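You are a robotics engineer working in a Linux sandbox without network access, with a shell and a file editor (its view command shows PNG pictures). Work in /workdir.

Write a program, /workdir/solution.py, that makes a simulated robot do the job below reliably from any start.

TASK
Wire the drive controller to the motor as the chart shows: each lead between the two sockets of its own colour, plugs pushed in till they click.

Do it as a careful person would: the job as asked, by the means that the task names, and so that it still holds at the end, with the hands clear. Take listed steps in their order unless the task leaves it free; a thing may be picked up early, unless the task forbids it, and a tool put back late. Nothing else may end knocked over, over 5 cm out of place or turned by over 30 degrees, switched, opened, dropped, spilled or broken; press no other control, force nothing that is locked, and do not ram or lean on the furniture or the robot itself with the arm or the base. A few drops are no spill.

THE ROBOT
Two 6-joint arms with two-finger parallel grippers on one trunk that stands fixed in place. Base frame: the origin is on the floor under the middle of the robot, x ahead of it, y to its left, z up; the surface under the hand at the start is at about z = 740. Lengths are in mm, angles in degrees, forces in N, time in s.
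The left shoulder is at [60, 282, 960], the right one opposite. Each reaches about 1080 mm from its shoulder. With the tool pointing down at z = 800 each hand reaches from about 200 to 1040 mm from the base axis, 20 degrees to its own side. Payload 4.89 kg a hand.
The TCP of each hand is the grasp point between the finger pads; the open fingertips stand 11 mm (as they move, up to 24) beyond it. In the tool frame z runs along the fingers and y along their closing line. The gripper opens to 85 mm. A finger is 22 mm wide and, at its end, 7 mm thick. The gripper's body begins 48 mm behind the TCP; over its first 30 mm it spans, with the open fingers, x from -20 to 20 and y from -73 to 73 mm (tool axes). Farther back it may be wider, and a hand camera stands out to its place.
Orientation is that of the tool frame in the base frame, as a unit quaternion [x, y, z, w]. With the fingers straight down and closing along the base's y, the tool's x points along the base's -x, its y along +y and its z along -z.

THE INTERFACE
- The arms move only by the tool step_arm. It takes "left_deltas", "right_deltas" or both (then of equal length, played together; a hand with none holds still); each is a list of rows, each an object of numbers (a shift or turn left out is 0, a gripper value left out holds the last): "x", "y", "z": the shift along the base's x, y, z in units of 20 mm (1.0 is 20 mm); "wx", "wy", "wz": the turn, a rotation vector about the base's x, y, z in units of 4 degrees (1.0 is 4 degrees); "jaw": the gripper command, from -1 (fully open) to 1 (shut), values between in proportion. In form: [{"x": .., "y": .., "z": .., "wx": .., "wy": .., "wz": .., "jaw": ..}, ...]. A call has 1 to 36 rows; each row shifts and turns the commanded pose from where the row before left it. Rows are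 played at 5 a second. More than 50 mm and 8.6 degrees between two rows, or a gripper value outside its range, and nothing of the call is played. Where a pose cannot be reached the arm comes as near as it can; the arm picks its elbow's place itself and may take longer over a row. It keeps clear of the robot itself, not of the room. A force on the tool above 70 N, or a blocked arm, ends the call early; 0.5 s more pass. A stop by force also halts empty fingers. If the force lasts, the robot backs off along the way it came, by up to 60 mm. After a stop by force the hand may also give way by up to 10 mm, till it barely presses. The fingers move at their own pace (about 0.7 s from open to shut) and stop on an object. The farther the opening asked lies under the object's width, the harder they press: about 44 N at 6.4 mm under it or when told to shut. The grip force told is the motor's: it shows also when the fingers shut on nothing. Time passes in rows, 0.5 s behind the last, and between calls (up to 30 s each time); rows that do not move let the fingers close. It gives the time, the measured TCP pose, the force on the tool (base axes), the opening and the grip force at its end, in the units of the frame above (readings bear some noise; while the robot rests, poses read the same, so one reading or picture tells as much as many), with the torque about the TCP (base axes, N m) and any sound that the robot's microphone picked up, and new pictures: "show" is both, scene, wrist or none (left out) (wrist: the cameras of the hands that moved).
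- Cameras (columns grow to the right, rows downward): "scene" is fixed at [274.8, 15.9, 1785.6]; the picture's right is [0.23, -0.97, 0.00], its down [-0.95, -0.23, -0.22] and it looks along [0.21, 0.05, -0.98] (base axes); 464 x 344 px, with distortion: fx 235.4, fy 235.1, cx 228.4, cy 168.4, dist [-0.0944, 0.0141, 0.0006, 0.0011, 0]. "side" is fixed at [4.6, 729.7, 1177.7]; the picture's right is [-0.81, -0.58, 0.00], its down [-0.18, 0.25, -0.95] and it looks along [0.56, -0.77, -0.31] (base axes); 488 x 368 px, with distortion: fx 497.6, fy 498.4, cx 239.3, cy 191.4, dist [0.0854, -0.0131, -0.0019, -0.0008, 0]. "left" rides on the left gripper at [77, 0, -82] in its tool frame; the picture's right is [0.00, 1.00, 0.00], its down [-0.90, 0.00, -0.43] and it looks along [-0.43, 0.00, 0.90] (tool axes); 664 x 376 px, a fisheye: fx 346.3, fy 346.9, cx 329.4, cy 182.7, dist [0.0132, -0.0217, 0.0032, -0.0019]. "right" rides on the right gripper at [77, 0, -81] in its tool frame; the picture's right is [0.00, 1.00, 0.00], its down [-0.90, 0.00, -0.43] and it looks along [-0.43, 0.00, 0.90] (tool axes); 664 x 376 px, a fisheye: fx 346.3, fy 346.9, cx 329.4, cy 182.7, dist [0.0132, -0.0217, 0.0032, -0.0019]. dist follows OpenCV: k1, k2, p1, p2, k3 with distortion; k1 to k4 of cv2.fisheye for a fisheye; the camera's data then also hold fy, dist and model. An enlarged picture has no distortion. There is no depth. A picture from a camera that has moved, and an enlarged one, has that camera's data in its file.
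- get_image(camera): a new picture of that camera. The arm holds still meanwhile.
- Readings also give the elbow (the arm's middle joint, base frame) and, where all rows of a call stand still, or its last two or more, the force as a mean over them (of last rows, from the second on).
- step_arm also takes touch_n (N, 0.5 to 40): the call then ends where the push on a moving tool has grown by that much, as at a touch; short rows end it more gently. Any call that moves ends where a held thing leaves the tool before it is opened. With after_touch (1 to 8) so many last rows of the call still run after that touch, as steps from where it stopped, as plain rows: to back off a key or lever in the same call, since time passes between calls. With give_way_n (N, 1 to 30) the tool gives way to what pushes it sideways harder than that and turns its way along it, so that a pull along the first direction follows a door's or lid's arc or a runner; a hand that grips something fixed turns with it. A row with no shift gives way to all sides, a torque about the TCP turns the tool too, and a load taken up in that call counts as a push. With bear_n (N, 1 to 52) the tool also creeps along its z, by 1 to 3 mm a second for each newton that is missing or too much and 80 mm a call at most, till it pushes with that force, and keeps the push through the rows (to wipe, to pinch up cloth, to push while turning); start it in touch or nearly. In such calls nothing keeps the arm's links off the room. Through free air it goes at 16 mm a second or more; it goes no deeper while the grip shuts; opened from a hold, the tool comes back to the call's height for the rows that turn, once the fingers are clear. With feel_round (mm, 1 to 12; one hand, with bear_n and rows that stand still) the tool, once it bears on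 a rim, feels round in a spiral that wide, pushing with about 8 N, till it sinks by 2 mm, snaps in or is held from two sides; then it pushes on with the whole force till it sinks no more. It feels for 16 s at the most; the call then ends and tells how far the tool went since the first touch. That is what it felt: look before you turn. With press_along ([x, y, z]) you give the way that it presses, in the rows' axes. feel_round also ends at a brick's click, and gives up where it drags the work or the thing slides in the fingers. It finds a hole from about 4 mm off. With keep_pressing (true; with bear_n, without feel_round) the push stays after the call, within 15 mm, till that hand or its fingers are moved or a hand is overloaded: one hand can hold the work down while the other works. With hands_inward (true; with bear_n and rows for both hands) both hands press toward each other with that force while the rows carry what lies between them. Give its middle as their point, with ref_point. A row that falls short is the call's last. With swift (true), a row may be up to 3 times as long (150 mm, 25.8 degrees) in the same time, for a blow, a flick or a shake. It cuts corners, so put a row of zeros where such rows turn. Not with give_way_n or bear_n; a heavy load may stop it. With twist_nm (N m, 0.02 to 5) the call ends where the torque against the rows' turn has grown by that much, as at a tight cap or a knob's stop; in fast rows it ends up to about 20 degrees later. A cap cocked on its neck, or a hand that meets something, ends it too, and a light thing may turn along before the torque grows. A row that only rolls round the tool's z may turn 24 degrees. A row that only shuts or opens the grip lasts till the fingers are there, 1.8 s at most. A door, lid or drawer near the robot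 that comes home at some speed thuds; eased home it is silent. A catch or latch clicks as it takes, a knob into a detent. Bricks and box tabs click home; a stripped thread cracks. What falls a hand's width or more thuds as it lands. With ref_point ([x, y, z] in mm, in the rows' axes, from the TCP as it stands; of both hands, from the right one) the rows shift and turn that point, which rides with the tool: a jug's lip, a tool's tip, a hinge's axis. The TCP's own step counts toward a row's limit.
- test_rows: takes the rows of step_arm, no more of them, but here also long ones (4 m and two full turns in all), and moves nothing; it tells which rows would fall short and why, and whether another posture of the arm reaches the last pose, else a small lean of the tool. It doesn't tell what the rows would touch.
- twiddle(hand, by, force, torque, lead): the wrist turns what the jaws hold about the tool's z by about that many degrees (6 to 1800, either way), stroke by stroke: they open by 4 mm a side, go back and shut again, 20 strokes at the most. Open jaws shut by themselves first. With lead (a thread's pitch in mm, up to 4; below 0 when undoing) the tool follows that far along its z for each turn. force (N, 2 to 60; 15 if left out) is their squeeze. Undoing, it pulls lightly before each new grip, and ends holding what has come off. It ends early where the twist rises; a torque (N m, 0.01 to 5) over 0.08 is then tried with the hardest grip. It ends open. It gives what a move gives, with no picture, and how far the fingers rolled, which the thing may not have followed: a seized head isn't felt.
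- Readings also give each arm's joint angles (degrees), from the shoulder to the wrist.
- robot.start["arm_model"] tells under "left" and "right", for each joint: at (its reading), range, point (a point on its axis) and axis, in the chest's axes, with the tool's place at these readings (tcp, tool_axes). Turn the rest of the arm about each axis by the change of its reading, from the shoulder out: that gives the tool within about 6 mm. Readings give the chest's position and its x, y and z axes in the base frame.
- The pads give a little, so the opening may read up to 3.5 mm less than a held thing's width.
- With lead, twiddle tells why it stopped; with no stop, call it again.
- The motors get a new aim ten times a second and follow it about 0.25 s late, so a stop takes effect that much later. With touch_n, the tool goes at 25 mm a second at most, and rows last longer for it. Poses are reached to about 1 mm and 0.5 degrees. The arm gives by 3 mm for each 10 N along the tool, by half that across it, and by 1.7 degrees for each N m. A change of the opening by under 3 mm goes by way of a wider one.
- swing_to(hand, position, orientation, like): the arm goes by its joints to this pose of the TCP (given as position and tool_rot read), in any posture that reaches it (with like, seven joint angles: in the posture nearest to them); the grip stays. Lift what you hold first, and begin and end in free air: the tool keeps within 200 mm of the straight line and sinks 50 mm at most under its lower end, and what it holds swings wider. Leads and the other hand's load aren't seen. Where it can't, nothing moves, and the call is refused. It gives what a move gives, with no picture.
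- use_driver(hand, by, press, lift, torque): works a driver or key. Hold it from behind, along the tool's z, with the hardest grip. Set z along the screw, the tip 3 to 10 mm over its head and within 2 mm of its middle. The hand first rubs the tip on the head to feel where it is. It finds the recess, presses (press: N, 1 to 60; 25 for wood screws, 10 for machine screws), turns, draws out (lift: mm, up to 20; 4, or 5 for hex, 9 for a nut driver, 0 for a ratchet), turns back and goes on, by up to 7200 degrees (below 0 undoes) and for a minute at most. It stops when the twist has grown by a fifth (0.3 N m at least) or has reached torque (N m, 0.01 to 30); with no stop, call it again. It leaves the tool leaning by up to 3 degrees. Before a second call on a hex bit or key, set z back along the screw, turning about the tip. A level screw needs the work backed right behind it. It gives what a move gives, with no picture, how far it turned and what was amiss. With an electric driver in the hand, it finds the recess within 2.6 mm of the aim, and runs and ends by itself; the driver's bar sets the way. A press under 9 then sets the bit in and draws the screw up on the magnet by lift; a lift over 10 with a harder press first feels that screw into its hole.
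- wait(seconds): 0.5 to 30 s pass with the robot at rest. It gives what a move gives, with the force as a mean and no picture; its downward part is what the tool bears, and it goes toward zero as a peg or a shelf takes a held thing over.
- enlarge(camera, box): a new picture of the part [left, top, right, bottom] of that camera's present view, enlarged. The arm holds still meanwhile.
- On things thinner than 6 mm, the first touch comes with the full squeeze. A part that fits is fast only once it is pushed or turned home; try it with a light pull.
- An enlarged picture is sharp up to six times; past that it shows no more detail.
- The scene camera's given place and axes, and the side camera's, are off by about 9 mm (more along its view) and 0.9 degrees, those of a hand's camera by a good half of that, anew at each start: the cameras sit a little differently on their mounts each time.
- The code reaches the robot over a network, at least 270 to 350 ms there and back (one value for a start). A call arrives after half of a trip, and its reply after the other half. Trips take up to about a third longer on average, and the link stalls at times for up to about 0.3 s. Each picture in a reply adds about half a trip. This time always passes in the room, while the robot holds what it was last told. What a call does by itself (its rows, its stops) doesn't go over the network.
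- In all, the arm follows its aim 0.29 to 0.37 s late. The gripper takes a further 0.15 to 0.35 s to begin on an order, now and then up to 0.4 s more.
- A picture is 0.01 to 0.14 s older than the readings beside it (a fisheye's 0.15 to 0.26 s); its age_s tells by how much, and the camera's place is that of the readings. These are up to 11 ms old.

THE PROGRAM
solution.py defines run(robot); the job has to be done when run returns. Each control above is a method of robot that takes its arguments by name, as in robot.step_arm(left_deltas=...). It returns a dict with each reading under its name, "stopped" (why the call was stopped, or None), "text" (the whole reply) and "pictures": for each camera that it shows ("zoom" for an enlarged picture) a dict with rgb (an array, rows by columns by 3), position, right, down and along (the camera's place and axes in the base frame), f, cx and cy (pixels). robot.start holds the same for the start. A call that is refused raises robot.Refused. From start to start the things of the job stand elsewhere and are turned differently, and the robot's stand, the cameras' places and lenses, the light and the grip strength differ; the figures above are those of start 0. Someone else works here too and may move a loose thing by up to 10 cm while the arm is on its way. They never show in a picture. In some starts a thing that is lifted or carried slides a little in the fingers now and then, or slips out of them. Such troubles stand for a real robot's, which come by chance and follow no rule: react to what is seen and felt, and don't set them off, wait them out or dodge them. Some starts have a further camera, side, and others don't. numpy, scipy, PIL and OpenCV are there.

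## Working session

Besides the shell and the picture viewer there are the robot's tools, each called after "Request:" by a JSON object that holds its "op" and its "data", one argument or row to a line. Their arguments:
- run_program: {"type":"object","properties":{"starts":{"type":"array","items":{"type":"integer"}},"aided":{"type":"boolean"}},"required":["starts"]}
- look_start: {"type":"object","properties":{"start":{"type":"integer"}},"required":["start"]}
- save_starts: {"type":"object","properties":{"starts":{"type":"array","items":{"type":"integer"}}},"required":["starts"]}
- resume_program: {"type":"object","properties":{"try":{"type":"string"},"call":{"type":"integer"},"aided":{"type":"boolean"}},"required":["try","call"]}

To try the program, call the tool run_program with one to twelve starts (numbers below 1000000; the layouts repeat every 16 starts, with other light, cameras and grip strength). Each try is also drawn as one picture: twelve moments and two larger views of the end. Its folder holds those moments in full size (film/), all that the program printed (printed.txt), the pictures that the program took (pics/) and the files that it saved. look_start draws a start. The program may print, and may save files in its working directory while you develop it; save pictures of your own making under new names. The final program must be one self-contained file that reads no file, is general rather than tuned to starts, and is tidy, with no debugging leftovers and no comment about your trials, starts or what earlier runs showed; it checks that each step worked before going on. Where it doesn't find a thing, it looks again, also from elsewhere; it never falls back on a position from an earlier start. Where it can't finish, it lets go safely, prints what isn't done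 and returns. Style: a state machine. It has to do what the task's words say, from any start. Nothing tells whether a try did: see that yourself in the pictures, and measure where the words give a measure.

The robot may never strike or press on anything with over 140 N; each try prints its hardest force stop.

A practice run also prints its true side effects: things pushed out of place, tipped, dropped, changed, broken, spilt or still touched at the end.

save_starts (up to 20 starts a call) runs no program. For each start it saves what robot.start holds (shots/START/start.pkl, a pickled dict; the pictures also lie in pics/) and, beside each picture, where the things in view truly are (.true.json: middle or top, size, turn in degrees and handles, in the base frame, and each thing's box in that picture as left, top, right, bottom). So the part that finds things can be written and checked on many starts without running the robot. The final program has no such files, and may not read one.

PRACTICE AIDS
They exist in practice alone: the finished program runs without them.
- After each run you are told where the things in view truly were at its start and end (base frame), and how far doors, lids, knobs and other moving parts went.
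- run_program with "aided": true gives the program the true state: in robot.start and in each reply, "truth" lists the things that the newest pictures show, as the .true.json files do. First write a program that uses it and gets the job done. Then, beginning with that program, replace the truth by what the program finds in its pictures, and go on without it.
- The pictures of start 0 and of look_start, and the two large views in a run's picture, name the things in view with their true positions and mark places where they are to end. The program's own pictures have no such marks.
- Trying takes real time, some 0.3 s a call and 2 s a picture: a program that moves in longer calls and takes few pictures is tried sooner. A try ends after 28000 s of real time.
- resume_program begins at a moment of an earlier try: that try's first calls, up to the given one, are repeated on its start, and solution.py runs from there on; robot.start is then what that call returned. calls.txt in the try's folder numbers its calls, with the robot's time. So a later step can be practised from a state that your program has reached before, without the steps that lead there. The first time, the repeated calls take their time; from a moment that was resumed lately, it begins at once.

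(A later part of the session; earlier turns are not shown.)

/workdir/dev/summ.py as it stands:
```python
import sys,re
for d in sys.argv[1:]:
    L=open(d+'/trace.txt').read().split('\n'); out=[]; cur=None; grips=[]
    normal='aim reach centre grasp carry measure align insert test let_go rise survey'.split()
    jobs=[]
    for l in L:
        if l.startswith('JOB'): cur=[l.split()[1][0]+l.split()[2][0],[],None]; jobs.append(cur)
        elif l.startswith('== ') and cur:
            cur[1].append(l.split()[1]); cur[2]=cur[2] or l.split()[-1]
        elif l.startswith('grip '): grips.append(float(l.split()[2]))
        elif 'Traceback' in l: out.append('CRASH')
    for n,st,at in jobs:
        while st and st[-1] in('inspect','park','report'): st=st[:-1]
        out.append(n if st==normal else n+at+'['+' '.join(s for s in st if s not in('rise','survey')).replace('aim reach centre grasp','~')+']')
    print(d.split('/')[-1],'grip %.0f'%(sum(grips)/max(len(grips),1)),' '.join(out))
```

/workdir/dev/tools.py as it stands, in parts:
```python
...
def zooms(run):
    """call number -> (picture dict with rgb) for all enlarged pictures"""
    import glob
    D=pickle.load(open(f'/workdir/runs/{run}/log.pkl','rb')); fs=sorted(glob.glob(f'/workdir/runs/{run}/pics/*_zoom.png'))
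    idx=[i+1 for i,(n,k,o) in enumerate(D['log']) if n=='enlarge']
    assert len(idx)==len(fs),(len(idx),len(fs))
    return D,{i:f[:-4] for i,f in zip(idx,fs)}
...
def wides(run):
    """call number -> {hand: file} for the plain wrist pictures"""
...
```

Request:
{"op": "run_program", "data": {
  "starts": [58,55,77,70,52,56,34,35,37,41,44,47],
  "aided": true
}}

```text
start 58: the program ran to its end; ended at 619 s after 263 calls; force stops 1, the hardest at 70 N; side effects: none; picture: runs/013_start58/film.png
truly, at the start (base frame, mm): yellow lead middle [330.0, 23.0, 745.0]; yellow plug middle [418.0, 108.0, 748.0], turned -97.0 degrees; yellow plug middle [400.0, -73.0, 749.0], turned -92.0 degrees; green lead middle [330.0, -3.0, 745.0]; green plug middle [411.0, 158.0, 748.0], turned -79.0 degrees; green plug middle [459.0, -127.0, 748.0], turned -81.0 degrees; blue lead middle [250.0, 39.0, 743.0]; blue plug middle [408.0, 218.0, 748.0], turned -96.0 degrees; blue plug middle [366.0, -170.0, 748.0], turned -96.0 degrees; white lead middle [337.0, 75.0, 746.0]; white plug middle [441.0, 327.0, 748.0], turned -89.0 degrees; white plug middle [448.0, -163.0, 748.0], turned -89.0 degrees; aerosol can middle [830.0, 570.0, 837.0], turned -104.0 degrees
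truly, at the end (base frame, mm): yellow lead middle [434.0, -15.0, 769.0]; yellow plug middle [499.0, 105.0, 780.0], turned -89.0 degrees; yellow plug middle [499.0, -134.0, 780.0], turned -92.0 degrees; green lead middle [411.0, 52.0, 761.0]; green plug middle [499.0, 155.0, 780.0], turned -90.0 degrees; green plug middle [499.0, -85.0, 780.0], turned -90.0 degrees; blue lead middle [386.0, -6.0, 755.0]; blue plug middle [498.0, 205.0, 780.0], turned -90.0 degrees; blue plug middle [499.0, -234.0, 780.0], turned -91.0 degrees; white lead middle [386.0, 24.0, 751.0]; white plug middle [500.0, 255.0, 780.0], turned -90.0 degrees; white plug middle [501.0, -185.0, 780.0], turned -90.0 degrees

start 55: the program ran to its end; ended at 445 s after 191 calls; force stops 0; side effects: none; picture: runs/013_start55/film.png
truly, at the start (base frame, mm): yellow lead middle [451.0, -76.0, 745.0]; yellow plug middle [552.0, -5.0, 748.0], turned -103.0 degrees; yellow plug middle [509.0, -171.0, 749.0], turned -93.0 degrees; green lead middle [469.0, -115.0, 745.0]; green plug middle [554.0, 37.0, 748.0], turned -85.0 degrees; green plug middle [598.0, -243.0, 748.0], turned -80.0 degrees; blue lead middle [468.0, -92.0, 744.0]; blue plug middle [613.0, 94.0, 748.0], turned -92.0 degrees; blue plug middle [596.0, -295.0, 748.0], turned -93.0 degrees; white lead middle [366.0, -69.0, 731.0]; white plug middle [565.0, 154.0, 748.0], turned -97.0 degrees; white plug middle [501.0, -332.0, 748.0], turned -97.0 degrees; aerosol can middle [980.0, 470.0, 837.0], turned -104.0 degrees
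truly, at the end (base frame, mm): yellow lead middle [583.0, -115.0, 769.0]; yellow plug middle [648.0, 5.0, 780.0], turned -88.0 degrees; yellow plug middle [649.0, -234.0, 780.0], turned -92.0 degrees; green lead middle [561.0, -54.0, 762.0]; green plug middle [649.0, 55.0, 780.0], turned -90.0 degrees; green plug middle [649.0, -185.0, 780.0], turned -90.0 degrees; blue lead middle [557.0, -98.0, 762.0]; blue plug middle [649.0, 105.0, 780.0], turned -90.0 degrees; blue plug middle [649.0, -335.0, 779.0], turned -90.0 degrees; white lead middle [462.0, -68.0, 751.0]; white plug middle [650.0, 155.0, 780.0], turned -90.0 degrees; white plug middle [651.0, -285.0, 780.0], turned -90.0 degrees

start 77: the program ran to its end; ended at 471 s after 206 calls; force stops 0; side effects: none; picture: runs/013_start77/film.png
truly, at the start (base frame, mm): yellow lead middle [336.0, 34.0, 743.0]; yellow plug middle [430.0, 113.0, 748.0], turned -100.0 degrees; yellow plug middle [396.0, -74.0, 748.0], turned -100.0 degrees; green lead middle [262.0, 31.0, 746.0]; green plug middle [388.0, 163.0, 748.0], turned -95.0 degrees; green plug middle [353.0, -123.0, 748.0], turned -95.0 degrees; blue lead middle [318.0, 98.0, 743.0]; blue plug middle [443.0, 301.0, 748.0], turned -86.0 degrees; blue plug middle [469.0, -89.0, 748.0], turned -86.0 degrees; white lead middle [281.0, -12.0, 742.0]; white plug middle [422.0, 249.0, 748.0], turned -84.0 degrees; white plug middle [470.0, -239.0, 748.0], turned -84.0 degrees; aerosol can middle [830.0, 570.0, 837.0], turned -104.0 degrees; wire reel middle [820.0, -540.0, 770.0], turned -76.0 degrees
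truly, at the end (base frame, mm): yellow lead middle [428.0, -15.0, 768.0]; yellow plug middle [499.0, 104.0, 780.0], turned -88.0 degrees; yellow plug middle [498.0, -134.0, 780.0], turned -94.0 degrees; green lead middle [399.0, 68.0, 759.0]; green plug middle [499.0, 155.0, 780.0], turned -90.0 degrees; green plug middle [499.0, -85.0, 780.0], turned -89.0 degrees; blue lead middle [396.0, 5.0, 759.0]; blue plug middle [499.0, 205.0, 780.0], turned -90.0 degrees; blue plug middle [499.0, -235.0, 780.0], turned -91.0 degrees; white lead middle [322.0, 3.0, 750.0]; white plug middle [500.0, 255.0, 780.0], turned -89.0 degrees; white plug middle [500.0, -185.0, 780.0], turned -90.0 degrees

start 70: the program ran to its end; ended at 547 s after 237 calls; force stops 0; side effects: none; picture: runs/013_start70/film.png
truly, at the start (base frame, mm): yellow lead middle [295.0, 20.0, 747.0]; yellow plug middle [343.0, 144.0, 754.0], turned -66.0 degrees; yellow plug middle [392.0, -61.0, 749.0], turned -79.0 degrees; green lead middle [348.0, 38.0, 744.0]; green plug middle [456.0, 190.0, 748.0], turned -84.0 degrees; green plug middle [459.0, -99.0, 748.0], turned -86.0 degrees; blue lead middle [271.0, -69.0, 746.0]; blue plug middle [450.0, 89.0, 748.0], turned -102.0 degrees; blue plug middle [365.0, -284.0, 748.0], turned -100.0 degrees; white lead middle [294.0, -105.0, 742.0]; white plug middle [458.0, 144.0, 748.0], turned -89.0 degrees; white plug middle [467.0, -346.0, 748.0], turned -89.0 degrees
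truly, at the end (base frame, mm): yellow lead middle [434.0, -114.0, 773.0]; yellow plug middle [499.0, 5.0, 780.0], turned -89.0 degrees; yellow plug middle [499.0, -235.0, 780.0], turned -91.0 degrees; green lead middle [385.0, -53.0, 756.0]; green plug middle [499.0, 55.0, 780.0], turned -90.0 degrees; green plug middle [499.0, -185.0, 780.0], turned -90.0 degrees; blue lead middle [407.0, -126.0, 762.0]; blue plug middle [499.0, 105.0, 780.0], turned -90.0 degrees; blue plug middle [499.0, -335.0, 779.0], turned -90.0 degrees; white lead middle [320.0, -93.0, 750.0]; white plug middle [500.0, 155.0, 780.0], turned -90.0 degrees; white plug middle [500.0, -285.0, 780.0], turned -90.0 degrees

start 52: the program ran to its end; ended at 508 s after 215 calls; force stops 0; side effects: none; picture: runs/013_start52/film.png
truly, at the start (base frame, mm): yellow lead middle [466.0, -2.0, 743.0]; yellow plug middle [523.0, 107.0, 748.0], turned -78.0 degrees; yellow plug middle [563.0, -79.0, 748.0], turned -78.0 degrees; green lead middle [367.0, -15.0, 744.0]; green plug middle [435.0, 151.0, 748.0], turned -77.0 degrees; green plug middle [509.0, -134.0, 748.0], turned -77.0 degrees; blue lead middle [394.0, -7.0, 744.0]; blue plug middle [563.0, 184.0, 748.0], turned -87.0 degrees; blue plug middle [509.0, -201.0, 748.0], turned -91.0 degrees; white lead middle [342.0, 16.0, 742.0]; white plug middle [548.0, 230.0, 748.0], turned -99.0 degrees; white plug middle [469.0, -253.0, 748.0], turned -99.0 degrees; aerosol can middle [930.0, 570.0, 837.0], turned -104.0 degrees
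truly, at the end (base frame, mm): yellow lead middle [534.0, -14.0, 773.0]; yellow plug middle [599.0, 105.0, 780.0], turned -89.0 degrees; yellow plug middle [598.0, -134.0, 779.0], turned -92.0 degrees; green lead middle [485.0, 29.0, 756.0]; green plug middle [599.0, 155.0, 780.0], turned -90.0 degrees; green plug middle [599.0, -86.0, 780.0], turned -88.0 degrees; blue lead middle [470.0, -14.0, 752.0]; blue plug middle [599.0, 205.0, 780.0], turned -90.0 degrees; blue plug middle [599.0, -235.0, 780.0], turned -91.0 degrees; white lead middle [414.0, 25.0, 750.0]; white plug middle [600.0, 255.0, 780.0], turned -90.0 degrees; white plug middle [600.0, -185.0, 780.0], turned -90.0 degrees

start 56: the program ran to its end; ended at 524 s after 225 calls; force stops 0; side effects: none; picture: runs/013_start56/film.png
truly, at the start (base frame, mm): yellow lead middle [392.0, -106.0, 743.0]; yellow plug middle [452.0, 1.0, 748.0], turned -79.0 degrees; yellow plug middle [486.0, -186.0, 748.0], turned -79.0 degrees; green lead middle [380.0, -75.0, 743.0]; green plug middle [503.0, 58.0, 748.0], turned -96.0 degrees; green plug middle [473.0, -231.0, 748.0], turned -96.0 degrees; blue lead middle [342.0, -73.0, 743.0]; blue plug middle [491.0, 113.0, 748.0], turned -93.0 degrees; blue plug middle [467.0, -277.0, 748.0], turned -93.0 degrees; white lead middle [265.0, -54.0, 727.0]; white plug middle [457.0, 173.0, 748.0], turned -96.0 degrees; white plug middle [408.0, -314.0, 748.0], turned -96.0 degrees; wire reel middle [870.0, -640.0, 770.0], turned -76.0 degrees
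truly, at the end (base frame, mm): yellow lead middle [486.0, -120.0, 773.0]; yellow plug middle [547.0, 3.0, 780.0], turned -85.0 degrees; yellow plug middle [549.0, -235.0, 780.0], turned -91.0 degrees; green lead middle [439.0, -79.0, 757.0]; green plug middle [548.0, 55.0, 779.0], turned -90.0 degrees; green plug middle [548.0, -185.0, 780.0], turned -89.0 degrees; blue lead middle [427.0, -119.0, 752.0]; blue plug middle [549.0, 105.0, 780.0], turned -90.0 degrees; blue plug middle [549.0, -335.0, 779.0], turned -90.0 degrees; white lead middle [362.0, -61.0, 750.0]; white plug middle [550.0, 155.0, 780.0], turned -90.0 degrees; white plug middle [550.0, -285.0, 780.0], turned -90.0 degrees

start 34: the program ran to its end; ended at 455 s after 202 calls; force stops 0; side effects: none; picture: runs/013_start34/film.png
truly, at the start (base frame, mm): yellow lead middle [490.0, -103.0, 743.0]; yellow plug middle [556.0, 1.0, 748.0], turned -83.0 degrees; yellow plug middle [580.0, -188.0, 748.0], turned -83.0 degrees; green lead middle [431.0, -96.0, 744.0]; green plug middle [546.0, 45.0, 748.0], turned -92.0 degrees; green plug middle [533.0, -245.0, 748.0], turned -94.0 degrees; blue lead middle [427.0, -117.0, 744.0]; blue plug middle [523.0, 104.0, 748.0], turned -72.0 degrees; blue plug middle [609.0, -275.0, 748.0], turned -79.0 degrees; white lead middle [396.0, -82.0, 742.0]; white plug middle [571.0, 158.0, 748.0], turned -92.0 degrees; white plug middle [558.0, -332.0, 748.0], turned -92.0 degrees
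truly, at the end (base frame, mm): yellow lead middle [585.0, -114.0, 772.0]; yellow plug middle [649.0, 5.0, 780.0], turned -89.0 degrees; yellow plug middle [649.0, -234.0, 780.0], turned -92.0 degrees; green lead middle [533.0, -66.0, 760.0]; green plug middle [649.0, 55.0, 780.0], turned -90.0 degrees; green plug middle [649.0, -185.0, 780.0], turned -90.0 degrees; blue lead middle [524.0, -107.0, 754.0]; blue plug middle [649.0, 105.0, 780.0], turned -90.0 degrees; blue plug middle [649.0, -334.0, 780.0], turned -91.0 degrees; white lead middle [463.0, -78.0, 751.0]; white plug middle [650.0, 155.0, 780.0], turned -90.0 degrees; white plug middle [651.0, -285.0, 780.0], turned -90.0 degrees

start 35: the program ran to its end; ended at 727 s after 319 calls; force stops 0; side effects: none; picture: runs/013_start35/film.png
truly, at the start (base frame, mm): yellow lead middle [376.0, -167.0, 743.0]; yellow plug middle [465.0, -81.0, 748.0], turned -96.0 degrees; yellow plug middle [445.0, -270.0, 748.0], turned -96.0 degrees; green lead middle [354.0, -186.0, 743.0]; green plug middle [457.0, -37.0, 748.0], turned -88.0 degrees; green plug middle [467.0, -327.0, 748.0], turned -88.0 degrees; blue lead middle [343.0, -180.0, 743.0]; blue plug middle [483.0, 13.0, 748.0], turned -91.0 degrees; blue plug middle [478.0, -377.0, 748.0], turned -91.0 degrees; white lead middle [301.0, -179.0, 742.0]; white plug middle [482.0, 57.0, 748.0], turned -93.0 degrees; white plug middle [457.0, -432.0, 748.0], turned -93.0 degrees
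truly, at the end (base frame, mm): yellow lead middle [485.0, -215.0, 773.0]; yellow plug middle [549.0, -95.0, 780.0], turned -88.0 degrees; yellow plug middle [549.0, -334.0, 780.0], turned -91.0 degrees; green lead middle [434.0, -174.0, 755.0]; green plug middle [549.0, -45.0, 780.0], turned -90.0 degrees; green plug middle [548.0, -286.0, 780.0], turned -88.0 degrees; blue lead middle [425.0, -210.0, 754.0]; blue plug middle [548.0, 5.0, 779.0], turned -91.0 degrees; blue plug middle [549.0, -435.0, 780.0], turned -90.0 degrees; white lead middle [365.0, -176.0, 751.0]; white plug middle [550.0, 55.0, 780.0], turned -90.0 degrees; white plug middle [551.0, -385.0, 780.0], turned -90.0 degrees

start 37: the program ran to its end; ended at 456 s after 197 calls; force stops 0; side effects: none; picture: runs/013_start37/film.png
truly, at the start (base frame, mm): yellow lead middle [484.0, -78.0, 743.0]; yellow plug middle [489.0, 45.0, 748.0], turned -53.0 degrees; yellow plug middle [604.0, -106.0, 748.0], turned -53.0 degrees; green lead middle [416.0, -49.0, 743.0]; green plug middle [514.0, 104.0, 748.0], turned -86.0 degrees; green plug middle [535.0, -185.0, 748.0], turned -86.0 degrees; blue lead middle [390.0, -60.0, 744.0]; blue plug middle [514.0, 146.0, 748.0], turned -86.0 degrees; blue plug middle [540.0, -243.0, 748.0], turned -86.0 degrees; white lead middle [414.0, -71.0, 742.0]; white plug middle [558.0, 188.0, 748.0], turned -84.0 degrees; white plug middle [605.0, -300.0, 748.0], turned -85.0 degrees
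truly, at the end (base frame, mm): yellow lead middle [585.0, -65.0, 770.0]; yellow plug middle [649.0, 55.0, 780.0], turned -89.0 degrees; yellow plug middle [648.0, -184.0, 780.0], turned -93.0 degrees; green lead middle [532.0, -14.0, 760.0]; green plug middle [649.0, 105.0, 780.0], turned -90.0 degrees; green plug middle [649.0, -135.0, 780.0], turned -90.0 degrees; blue lead middle [522.0, -63.0, 753.0]; blue plug middle [649.0, 155.0, 780.0], turned -90.0 degrees; blue plug middle [649.0, -285.0, 780.0], turned -90.0 degrees; white lead middle [472.0, -53.0, 750.0]; white plug middle [650.0, 205.0, 780.0], turned -90.0 degrees; white plug middle [650.0, -235.0, 780.0], turned -90.0 degrees

start 41: the program ran to its end; ended at 452 s after 191 calls; force stops 0; side effects: none; picture: runs/013_start41/film.png
truly, at the start (base frame, mm): yellow lead middle [481.0, -96.0, 743.0]; yellow plug middle [548.0, 7.0, 748.0], turned -83.0 degrees; yellow plug middle [570.0, -182.0, 748.0], turned -83.0 degrees; green lead middle [393.0, -108.0, 743.0]; green plug middle [487.0, 47.0, 748.0], turned -85.0 degrees; green plug middle [515.0, -242.0, 748.0], turned -84.0 degrees; blue lead middle [358.0, -65.0, 744.0]; blue plug middle [528.0, 105.0, 748.0], turned -100.0 degrees; blue plug middle [460.0, -281.0, 748.0], turned -101.0 degrees; white lead middle [375.0, -58.0, 742.0]; white plug middle [533.0, 192.0, 748.0], turned -88.0 degrees; white plug middle [551.0, -297.0, 748.0], turned -90.0 degrees
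truly, at the end (base frame, mm): yellow lead middle [535.0, -115.0, 769.0]; yellow plug middle [599.0, 5.0, 780.0], turned -89.0 degrees; yellow plug middle [599.0, -234.0, 780.0], turned -92.0 degrees; green lead middle [482.0, -63.0, 756.0]; green plug middle [599.0, 55.0, 780.0], turned -90.0 degrees; green plug middle [599.0, -185.0, 780.0], turned -90.0 degrees; blue lead middle [476.0, -113.0, 758.0]; blue plug middle [599.0, 105.0, 780.0], turned -90.0 degrees; blue plug middle [599.0, -335.0, 780.0], turned -90.0 degrees; white lead middle [415.0, -62.0, 750.0]; white plug middle [600.0, 155.0, 780.0], turned -90.0 degrees; white plug middle [600.0, -285.0, 780.0], turned -90.0 degrees

start 44: the program ran to its end; ended at 521 s after 212 calls; force stops 0; side effects: none; picture: runs/013_start44/film.png
truly, at the start (base frame, mm): yellow lead middle [392.0, -214.0, 743.0]; yellow plug middle [453.0, -107.0, 748.0], turned -80.0 degrees; yellow plug middle [486.0, -294.0, 748.0], turned -80.0 degrees; green lead middle [351.0, -212.0, 743.0]; green plug middle [446.0, -58.0, 748.0], turned -85.0 degrees; green plug middle [472.0, -347.0, 748.0], turned -85.0 degrees; blue lead middle [336.0, -197.0, 743.0]; blue plug middle [483.0, -9.0, 748.0], turned -93.0 degrees; blue plug middle [464.0, -398.0, 748.0], turned -93.0 degrees; white lead middle [276.0, -237.0, 740.0]; white plug middle [399.0, 34.0, 748.0], turned -80.0 degrees; white plug middle [485.0, -449.0, 748.0], turned -80.0 degrees
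truly, at the end (base frame, mm): yellow lead middle [485.0, -215.0, 770.0]; yellow plug middle [549.0, -95.0, 780.0], turned -88.0 degrees; yellow plug middle [549.0, -334.0, 780.0], turned -92.0 degrees; green lead middle [432.0, -164.0, 759.0]; green plug middle [549.0, -45.0, 780.0], turned -90.0 degrees; green plug middle [548.0, -284.0, 780.0], turned -93.0 degrees; blue lead middle [421.0, -214.0, 752.0]; blue plug middle [549.0, 5.0, 780.0], turned -90.0 degrees; blue plug middle [549.0, -434.0, 780.0], turned -91.0 degrees; white lead middle [372.0, -199.0, 751.0]; white plug middle [550.0, 55.0, 780.0], turned -90.0 degrees; white plug middle [551.0, -385.0, 780.0], turned -90.0 degrees

start 47: the program ran to its end; ended at 464 s after 193 calls; force stops 0; side effects: none; picture: runs/013_start47/film.png
truly, at the start (base frame, mm): yellow lead middle [419.0, -83.0, 743.0]; yellow plug middle [512.0, -1.0, 748.0], turned -99.0 degrees; yellow plug middle [482.0, -189.0, 748.0], turned -99.0 degrees; green lead middle [329.0, -59.0, 743.0]; green plug middle [457.0, 69.0, 748.0], turned -99.0 degrees; green plug middle [412.0, -216.0, 748.0], turned -97.0 degrees; blue lead middle [322.0, -106.0, 745.0]; blue plug middle [393.0, 117.0, 748.0], turned -72.0 degrees; blue plug middle [515.0, -252.0, 748.0], turned -75.0 degrees; white lead middle [306.0, -117.0, 742.0]; white plug middle [467.0, 138.0, 748.0], turned -88.0 degrees; white plug middle [482.0, -352.0, 748.0], turned -88.0 degrees
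truly, at the end (base frame, mm): yellow lead middle [485.0, -115.0, 770.0]; yellow plug middle [549.0, 5.0, 780.0], turned -89.0 degrees; yellow plug middle [549.0, -234.0, 780.0], turned -91.0 degrees; green lead middle [433.0, -62.0, 756.0]; green plug middle [549.0, 55.0, 780.0], turned -90.0 degrees; green plug middle [549.0, -185.0, 780.0], turned -90.0 degrees; blue lead middle [424.0, -114.0, 755.0]; blue plug middle [549.0, 105.0, 780.0], turned -90.0 degrees; blue plug middle [549.0, -335.0, 780.0], turned -91.0 degrees; white lead middle [370.0, -96.0, 751.0]; white plug middle [550.0, 155.0, 780.0], turned -90.0 degrees; white plug middle [551.0, -285.0, 780.0], turned -90.0 degrees
```

```bash
cd /workdir && python3 dev/summ.py runs/013_* ; cat runs/013_*/printed.txt | head -20; grep -n "call" runs/013_start58/trace.txt | grep -v snap | head -20
```

```text
013_start34 grip 40 ry lg lb lw rb rg rw ly
013_start35 grip 33 rg rb ly lw lb rw lg@151[aim tow let_go] lg@160[aim tow let_go] lg@169[aim tow let_go] lg@178[aim tow let_go] lg@187[aim tow let_go] lg@196[aim tow let_go] lg@205[aim tow let_go] lg@214[aim tow let_go] ry lg ry@277[regrip grasp straighten insert test let_go] rb@298[regrip grasp straighten insert test let_go]
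013_start37 grip 40 rw lg lb lw ry rg rb ly
013_start41 grip 30 rb ry lg lb lw rw rg ly
013_start44 grip 40 rb ry@33[~ let_go] ly lg lb lw rw rg ry
013_start47 grip 35 lb rb ry lg lw rw rg ly
013_start52 grip 21 rb lw ly rw lb lg ry@148[~ carry set_down let_go] rg ry
013_start55 grip 33 rb rg ry lb lw rw lg ly
013_start56 grip 25 rg rb ly lb lw rw lg@148[~ carry measure align insert withdraw measure align insert test let_go] ry@178[aim reach centre] ry@189[aim tow let_go] ry
013_start58 grip 34 rb rg rw ry lb lw lg@146[aim tow let_go] lg@156[~ let_go] ly lg@189[~ let_go] lg@203[aim tow let_go] lg lb@241[regrip grasp straighten insert test let_go]
013_start70 grip 31 ly rw lb lg lw rb rg ry@171[~] ry rg@214[regrip grasp straighten insert test let_go]
013_start77 grip 31 lw rw ry lg lb rb rg ly
242:   call 165 step_arm  stopped in row 1 (left hand): the force on the tool passed its limit at 70 N (the readings
303:   call 210 step_arm  stopped in row 15 (left hand): the force on the tool changed by as much as was asked; the 
```

```bash
cd /workdir && grep "^seat" runs/013_start56/trace.txt; grep -n "^seat" runs/013_start35/trace.txt | tail -8; cat dev/job.sh
```

```text
seat left yellow [-0.97 -1.85 -0.54 -1.67 -1.66  5.53] 1.0
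seat left green [ 0.04 -0.06 -1.03 -3.64 -3.07 -0.18] 0.95
seat left blue [ 0.1   0.11 -0.16  2.17 -0.5   0.28] 0.74
seat left white [-0.04 -0.26 -0.44  0.43 -1.07  0.13] 0.98
seat right yellow [ 0.25  0.27  0.11  0.32  0.3  -0.62] 1.0
seat right green [-0.51 -0.3  -0.37  1.02 -1.13  1.21] 0.77
seat right blue [ 0.72  0.48 -0.73 -1.26 -1.77 -0.28] 1.0
seat right white [ 0.36 -0.05  0.42  1.47  1.22  0.18] 1.0
436:seat left yellow [ 0.25 -0.47 -0.48 -1.87 -1.24  1.98] 0.95
437:seat left green [ 0.71 -0.01 -1.25 -3.04 -3.74 -0.07] 0.92
438:seat left blue [ 0.03  0.55 -0.74  1.99 -2.32 -0.71] 0.76
439:seat left white [ 0.15  0.05 -0.28  0.78 -0.82 -0.01] 1.0
440:seat right yellow [-0.18  0.68 -0.12  0.21 -0.45 -1.45] 1.0
441:seat right green [-0.35 -0.49 -0.97  1.5  -2.82  1.48] 0.85
442:seat right blue [-0.19  0.27 -0.65 -1.62 -1.65 -0.08] 1.0
443:seat right white [-0.25  0.59  0.37  1.54  1.15 -0.88] 0.87
#!/bin/bash
# job.sh run "JOB pattern" : the trace of one job
awk -v p="JOB $2" 'index($0,p)==1{f=1} f{print} f&&/== survey/{exit}' runs/$1/trace.txt | grep -v "^== \(reach\|grasp\|align\|insert\|test\|rise\|survey\|measure\|carry\)" | sed 's/stopped in row.*/STOP/; s/  */ /g' | cut -c1-${3:-150}
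```

```bash
cd /workdir && sed -n 205,330p runs/013_start58/trace.txt | cut -c1-190 | grep -v "^== \(reach\|grasp\|align\|insert\|test\|rise\|measure\|carry\)"; sed -n 160,170p runs/013_start58/calls.txt | cut -c1-260
```

```text
push depth 2.73 [-3.6   0.01  1.71]  TRUE [491.0, 255.0, 780.0] 0.0 90
   call 138 step_arm snap 
push depth 11.66 [-8.74  1.04  1.98] snap TRUE [500.0, 255.0, 780.0] 0.0 90
home 12.03 [-13.66   1.22   2.93] TRUE [500.0, 255.0, 780.0] 0.0 89
pull 11.99 [ 0.93  0.55 -0.52]  TRUE [500.0, 255.0, 780.0] 0.0 90
pull 12.06 [ 3.71 -1.21 -1.12]  TRUE [500.0, 255.0, 780.0] 0.0 90
pull 11.99 [ 6.22 -0.36 -1.91]  TRUE [500.0, 255.0, 780.0] 0.0 90
rest 12.03 [0.55 0.17 0.24] TRUE [500.0, 255.0, 780.0] 0.0 90
== let_go 348.3 @143
== survey 351.7 @145
yellow [([408.0, 76.0], 30, 0.92)]
green [([462.0, 188.0], 6, 0.92)]
COSTS [('ly', 14.0), ('lg', 2.5)]
JOB left green 1 PLUG_IN
== aim 354.3 @146
aim [460.65 189.92 746.77   0.16  -0.05  11.29] 0.94 TRUE [461.0, 189.0, 748.0] 11.0 90
== tow 359.3 @149
tow [425.62 182.39 747.87] 17.29 [-0.02 -0.59  0.03] 3.3 [-0.27  0.24  0.93]
== let_go 374.6 @153
== survey 378.5 @155
yellow [([408.0, 76.0], 30, 0.87)]
green [([406.0, 192.0], 12, 0.92)]
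COSTS [('ly', 13.8), ('lg', 4.5)]
JOB left green 2 PLUG_IN
== aim 381.1 @156
aim [405.97 191.44 747.51   0.22   2.4   12.44] 0.93 TRUE [406.0, 191.0, 749.0] 12.0 87
plan PLUG_IN 4 25.09 True True [-4 -6]
reach [ 1.23  0.32 13.03] [ 0.3 -0.3 -0.2] TRUE [406.0, 191.0, 749.0] 12.0 87
== centre 395.3 @162
centre [ 0.33 -0.28  0.73  0.4   1.83 -0.07] 0.83 [406.36 191.24 748.6    0.2    1.87  12.38] TRUE [406.0, 191.0, 749.0] 12.0 87
down [ 0.33 -0.18  0.23] [ 0.   0.1 -0.2]
   call 165 step_arm  stopped in row 1 (left hand): the force on the tool passed its limit at 70 N (the readings
grip 18.8 0.2 bare 0.59 TRUE [434.0, 198.0, 750.0] 14.0 85
== let_go 400.1 @165
== survey 404.2 @167
yellow [([410.0, 76.0], 30, 0.92)]
green [([434.0, 196.0], 12, 0.75)]
COSTS [('ly', 13.9)]
JOB left yellow 1 PLUG_IN
== aim 406.9 @168
aim [410.22  76.64 748.49   0.05   0.8   28.66] 0.92 TRUE [410.0, 76.0, 748.0] 29.0 90
plan PLUG_IN 4 25.06 False False [-4  0]
reach [ 0.49  0.68 16.41] [-0.5 -0.5 -0.2] TRUE [410.0, 76.0, 748.0] 29.0 90
== centre 421.1 @174
centre [-0.31 -0.27  0.26 -0.02  0.    0.07] 0.91 [410.08  76.25 748.75  -0.02  -0.    28.73] TRUE [410.0, 76.0, 748.0] 29.0 90
down [-0.41  0.28  0.31] [ 0.1 -0.2  0.1]
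grip 15.8 38.4 bare 1.0 TRUE [410.0, 77.0, 748.0] 29.0 90
carry [ 0.06 -0.67 -0.34] 15.8 TRUE [417.0, 105.0, 801.0] 0.0 89
held [-4.2   0.   18.42] [-0.51  0.43  0.39  0.02  0.4   0.01] 0.99 [416.53 105.05 801.65  -0.05   0.85   0.29] TRUE [417.0, 105.0, 801.0] 0.0 89
error [ 0.3  -0.04  0.29]
push depth 2.47 [-3.12  0.51  2.44]  TRUE [491.0, 105.0, 780.0] 0.0 90
   call 182 step_arm snap 
push depth 9.9 [-9.71  0.71  1.47] snap TRUE [499.0, 105.0, 780.0] 0.0 90
home 9.86 [-13.22   1.06   3.3 ] TRUE [499.0, 105.0, 780.0] 0.0 90
pull 9.87 [-0.48 -0.06 -0.55]  TRUE [499.0, 105.0, 780.0] 0.0 90
pull 9.79 [ 6.1  -0.28 -1.74]  TRUE [499.0, 105.0, 780.0] 0.0 91
rest 9.78 [-2.18 -1.01  0.52] TRUE [499.0, 105.0, 780.0] 0.0 91
== let_go 448.1 @186
== survey 451.6 @188
green [([438.0, 198.0], 6, 0.85)]
COSTS [('lg', 6.5)]
JOB left green 3 PLUG_IN
== aim 454.2 @189
aim [434.98 198.53 749.35  87.97   8.95   2.09] 0.63 TRUE [435.0, 198.0, 750.0] 7.0 84
plan PLUG_IN 4 25.0 True True [-4 -8]
reach [-0.11  0.06 13.45] [-0.3 -0.2  0.1] TRUE [436.0, 205.0, 750.0] 6.0 83
== centre 468.1 @195
centre [ 9.94 18.27 -0.24 89.96  4.19 -1.41] 0.5 [442.61 217.87 749.11  89.56   9.68   4.09] TRUE [443.0, 217.0, 749.0] 9.0 87
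centre [ 3.31 16.81  4.87 85.63  4.33 -4.39] 0.16 [443.32 234.98 754.22  85.03  10.86   2.68] TRUE [475.0, 266.0, 748.0] 32.0 90
down [0.44 0.34 0.45] [-0.2 -1.9  2.1]
grip 0.0 30.3 bare 0.0 TRUE [479.0, 259.0, 748.0] 26.0 90
== let_go 482.7 @200
== survey 486.9 @202
green [([474.0, 256.0], 24, 0.65)]
COSTS [('lg', 10.4)]
JOB left green 4 PLUG_IN
== aim 489.5 @203
aim [478.95 259.69 748.15  -2.08  -0.16  26.19] 0.66 TRUE [479.0, 259.0, 748.0] 26.0 90
== tow 493.8 @206
tow [381.83 177.43 748.15] 98.19 [ 0.17 -0.43 -0.27] 3.6 [ 0.14  0.21 -0.01]
   call 210 step_arm  stopped in row 15 (left hand): the force on the tool changed by as much as was asked; the 
== let_go 509.2 @210
== survey 513.0 @212
green [([418.0, 276.0], 36, 0.87)]
COSTS [('lg', 11.9)]
JOB left green 5 PLUG_IN
== aim 517.4 @213
aim [416.64 274.9  747.95   0.48   0.93  35.03] 0.85 TRUE [417.0, 274.0, 748.0] 35.0 90
plan PLUG_IN 4 25.16 True False [4 6]
reach [-0.57  0.2  13.35] [0.4 0.5 0.8] TRUE [417.0, 274.0, 748.0] 35.0 90
== centre 531.2 @219
centre [ 0.34 -0.21  0.32  0.16  0.02 -0.05] 0.84 [417.04 274.92 748.27   0.15   0.07  34.99] TRUE [417.0, 274.0, 748.0] 35.0 90
down [-0.17  0.2   0.15] [0.4 0.5 0.5]
grip 16.1 37.9 bare 1.0 TRUE [417.0, 275.0, 748.0] 35.0 90
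carry [ 0.03  0.31 -0.26] 16.1 TRUE [419.0, 155.0, 801.0] 0.0 90
held [-4.05  0.   21.76] [ 0.97  0.3   0.77 -0.02  0.69  0.15] 0.95 [418.56 155.4  802.01   0.04   0.73  -0.09] TRUE [419.0, 155.0, 801.0] 0.0 90
error [-0.85  0.67 -0.55]
error [-0.25 -0.36 -0.65]
push depth 2.81 [-3.3  -0.98  0.49]  TRUE [491.0, 155.0, 780.0] 0.0 91
   call 229 step_arm snap 
push depth 9.68 [-9.52  0.12  1.74] snap TRUE [498.0, 155.0, 780.0] 0.0 90
160 389.8 s step_arm
161 393.7 s step_arm
162 395.3 s step_arm
163 396.0 s enlarge
164 398.4 s step_arm
165 400.1 s step_arm
166 401.9 s step_arm
167 404.2 s step_arm
168 406.9 s step_arm
169 411.7 s step_arm
170 412.1 s get_image
```

```bash
cd /workdir && awk '/JOB left green 1/{f=1} f{print} /JOB right yellow 1/{if(f)exit}' runs/013_start35/trace.txt | cut -c1-190 | grep -v "^== \(reach\|grasp\|align\|insert\|test\|rise\|measure\|carry\|let_go\|tow\)"
```

```text
JOB left green 1 PLUG_IN
== aim 358.4 @151
aim [518.81 -23.43 745.71   0.1   -0.43  -0.17] 0.93 TRUE [518.0, -24.0, 748.0] 0.0 90
tow [487.96 -23.34 747.85] -0.17 [0.04 0.04 1.15] 8.4 [0.11 0.15 0.48]
== survey 376.8 @159
yellow [([451.0, -271.0], -12, 0.92)]
green [([521.0, -23.0], 0, 1.0)]
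COSTS [('ry', 13.0), ('lg', 3.0)]
JOB left green 2 PLUG_IN
== aim 379.0 @160
aim [519.64 -23.04 746.08   0.18  -0.29  -0.93] 0.95 TRUE [519.0, -24.0, 748.0] -1.0 90
   call 165 step_arm  stopped in row 16 (left hand): the force on the tool changed by as much as was asked; the 
tow [488.8  -22.54 747.85] -0.93 [ 1.3   0.34 -0.45] 8.5 [-0.27  0.13  0.54]
== survey 397.2 @168
yellow [([451.0, -271.0], -12, 0.89)]
green [([521.0, -23.0], 0, 1.0)]
COSTS [('ry', 13.2), ('lg', 4.5)]
JOB left green 3 PLUG_IN
== aim 399.4 @169
aim [521.01 -22.46 746.18   0.13  -0.39  -1.2 ] 0.92 TRUE [521.0, -23.0, 748.0] -1.0 90
tow [490.16 -21.81 747.85] -1.2 [ 1.14  0.61 -0.05] 8.2 [0.45 0.3  0.04]
== survey 418.3 @177
yellow [([451.0, -271.0], -12, 0.87)]
green [([523.0, -21.0], 0, 1.0)]
COSTS [('ry', 13.3), ('lg', 6.0)]
JOB left green 4 PLUG_IN
== aim 420.4 @178
aim [522.27 -21.5  746.11   0.12  -1.01  -1.15] 0.93 TRUE [522.0, -22.0, 748.0] -1.0 90
tow [491.43 -20.89 747.85] -1.15 [-0.73 -0.31  1.25] 8.0 [-0.05 -0.04  0.03]
== survey 438.7 @186
yellow [([451.0, -271.0], -12, 0.86)]
green [([525.0, -21.0], 0, 1.0)]
COSTS [('ry', 13.3), ('lg', 7.5)]
JOB left green 5 PLUG_IN
== aim 440.9 @187
aim [523.39 -21.33 746.23   0.14   0.05  -1.38] 0.93 TRUE [523.0, -22.0, 748.0] -1.0 90
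tow [492.55 -20.58 747.85] -1.38 [-0.05  0.28  0.25] 8.5 [-0.06 -0.28  0.19]
== survey 459.3 @195
yellow [([451.0, -271.0], -12, 0.85)]
green [([525.0, -21.0], 0, 1.0)]
COSTS [('ry', 13.3), ('lg', 9.0)]
JOB left green 6 PLUG_IN
== aim 461.4 @196
aim [524.7  -20.84 746.18  -0.02  -0.73  -1.44] 0.93 TRUE [524.0, -21.0, 748.0] -1.0 90
tow [493.86 -20.07 747.85] -1.44 [1.24 1.27 0.85] 8.7 [0.01 0.02 0.1 ]
== survey 480.2 @204
yellow [([451.0, -271.0], -12, 0.85)]
green [([527.0, -21.0], -6, 0.99)]
COSTS [('ry', 13.4), ('lg', 10.5)]
JOB left green 7 PLUG_IN
== aim 482.6 @205
aim [525.38 -19.31 745.83   0.1   -0.95  -1.99] 0.95 TRUE [525.0, -20.0, 748.0] -2.0 90
tow [494.55 -18.24 747.85] -1.99 [-1.45  0.14 -0.05] 7.5 [ 0.23 -0.26  0.08]
== survey 501.2 @213
yellow [([451.0, -271.0], -12, 0.83)]
green [([527.0, -21.0], -6, 0.96)]
COSTS [('ry', 13.4), ('lg', 12.0)]
JOB left green 8 PLUG_IN
== aim 503.6 @214
aim [526.64 -19.18 746.03   0.02  -0.55  -2.42] 0.93 TRUE [526.0, -20.0, 748.0] -2.0 90
tow [490.83 -18.19 747.85] 3.58 [ 1.37 -1.31 -0.45] 7.1 [0.06 0.27 0.16]
== survey 527.2 @223
yellow [([451.0, -271.0], -12, 0.87)]
green [([451.0, -17.0], 6, 0.9)]
COSTS [('ry', 13.2), ('lg', 14.7)]
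JOB right yellow 1 PLUG_IN
```

```bash
cd /workdir/dev && cat mont.py; python3 - <<'E'
from tools import *
D,W=wides('013_start58'); D,Z=zooms('013_start58')
print([ (i,W[i]) for i in W if 160<i<170],[Z[i] for i in Z if 155<i<200])
print(D['log'][164][2]['text'][:1500])
ims=[cv2.imread(Z[i]+'.png') for i in Z if i in (158,163,191,196,198)]
print([i for i in Z if 155<i<200])
a=np.hstack([cv2.resize(cv2.imread(Z[i]+'.png'),(332,332)) for i in Z if 155<i<200 and not 168<i<189][:6])
b=np.hstack([cv2.imread(W[i]['left']+'.png') for i in (162,165,167)])
w=max(a.shape[1],b.shape[1]); pad=lambda x:np.pad(x,((0,0),(0,w-x.shape[1]),(0,0)))
cv2.imwrite('/tmp/a.png',np.vstack([pad(a),pad(b)]))
E
```

```text
import sys,glob
from PIL import Image, ImageDraw
def mont(files,cols,out,scale=1.0,rot=False):
    ims=[Image.open(f).convert('RGB') for f in files]
    if rot: ims=[i.rotate(180) for i in ims]
    ims=[i.resize((int(i.width*scale),int(i.height*scale)),Image.LANCZOS) for i in ims]
    w=max(i.width for i in ims); h=max(i.height for i in ims)
    W=Image.new('RGB',(w*cols,h*((len(ims)+cols-1)//cols)))
    for k,(i,f) in enumerate(zip(ims,files)):
        ImageDraw.Draw(i).text((3,3),f.replace('/pics','').replace('runs/','')[-28:-4],fill=(255,0,255))
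        W.paste(i,((k%cols)*w,(k//cols)*h))
    W.save(out)
if __name__=='__main__':
    mont(sys.argv[4:],int(sys.argv[2]),sys.argv[1],float(sys.argv[3]))
[(162, {'left': '/workdir/runs/013_start58/pics/198_left'}), (165, {'left': '/workdir/runs/013_start58/pics/201_left'}), (168, {'left': '/workdir/runs/013_start58/pics/204_left', 'right': '/workdir/runs/013_start58/pics/204_right'})] ['/workdir/runs/013_start58/pics/194_zoom', '/workdir/runs/013_start58/pics/199_zoom', '/workdir/runs/013_start58/pics/208_zoom', '/workdir/runs/013_start58/pics/212_zoom', '/workdir/runs/013_start58/pics/216_zoom', '/workdir/runs/013_start58/pics/230_zoom', '/workdir/runs/013_start58/pics/235_zoom', '/workdir/runs/013_start58/pics/237_zoom']
time: 400.1
left_position: [402.7, 191.7, 770.4]
left_tool_rot: [-0.105, 0.994, 0.0, -0.005]
left_ft_force: [0.3, 0.2, -0.8]
left_mean force: [-0.21, 0.36, 1.73]
left_torque: [0.04, 0.0, 0.02]
left_gripper_width: 18.8
left_grip_force: 0.2
left_joint angles: [14.6, 16.7, 0.0, 137.8, 153.9, 89.8, 26.6]
left_elbow: [175.9, 381.1, 1366.4]
right_position: [365.3, -378.7, 1040.1]
right_tool_rot: [-0.001, 1.0, -0.001, -0.003]
right_ft_force: [-0.4, -0.1, 0.2]
right_mean force: [0.02, -0.19, 0.09]
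right_torque: [0.02, 0.0, -0.01]
right_gripper_width: 85.0
right_grip_force: 0.0
right_joint angles: [-18.0, -29.7, 0.0, 126.5, 96.6, 90.1, -18.1]
right_elbow: [-138.9, -348.8, 1331.2]
left joints allow a turn about the tool's z of: [200.0, -140.0]
chest position: [0.2, 0.2, 960.0]
chest axes: [[1.0, 0.0, -0.0002], [0.0, 1.0, 0.0], [0.0002, 0.0, 1.0]]
stops so far: 1, the hardest at 70 N
stopped in row 1 (left hand): the force on the tool passed its limit at 70 N (the readings are from after the stop); the commanded pose is now the measured one
[159, 163, 171, 175, 179, 192, 196, 198]Traceback (most recent call last):
  File "<stdin>", line 8, in <module>
KeyError: 167
```

View /tmp/a.png

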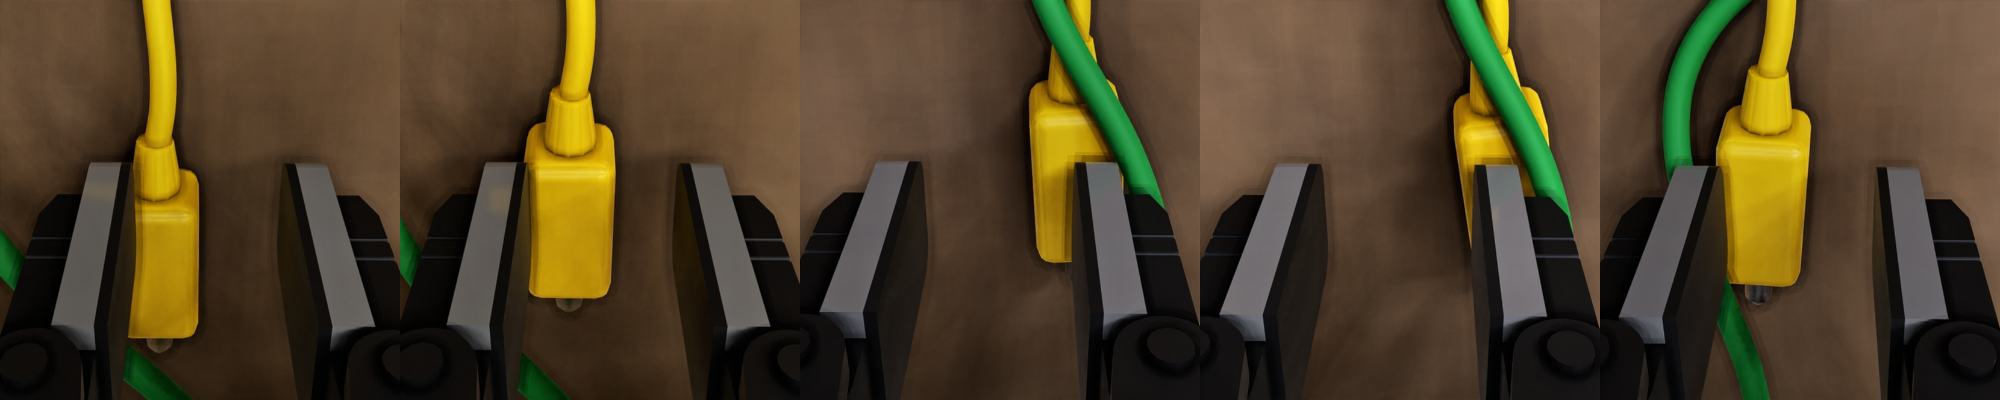

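```bash
cd /workdir/dev && cat > show.py <<'E'
# show.py RUN call call ... : montage of the pictures of these calls (hand as suffix l/r for wides)
from tools import *
import sys
run=sys.argv[1]; D,W=wides(run); D,Z=zooms(run); ims=[]
for a in sys.argv[2:]:
    i=int(a.rstrip('lr'))
    f=Z[i] if i in Z else W[i][{'l':'left','r':'right'}.get(a[-1],list(W[i])[0])]
    im=cv2.imread(f+'.png'); im=cv2.resize(im,(im.shape[1]*376//im.shape[0],376)); cv2.putText(im,a,(4,18),0,.6,(255,0,255),2); ims.append(im)
rows=[[]]
for im in ims:
    if sum(x.shape[1] for x in rows[-1])+im.shape[1]>1750: rows.append([])
    rows[-1].append(im)
rows=[np.hstack(r) for r in rows]; w=max(r.shape[1] for r in rows)
cv2.imwrite('/tmp/a.png',np.vstack([np.pad(r,((0,0),(0,w-r.shape[1]),(0,0))) for r in rows]))
E
python3 show.py 013_start58 159 163 165 192 196 198 197
```

```text
(no output)
```

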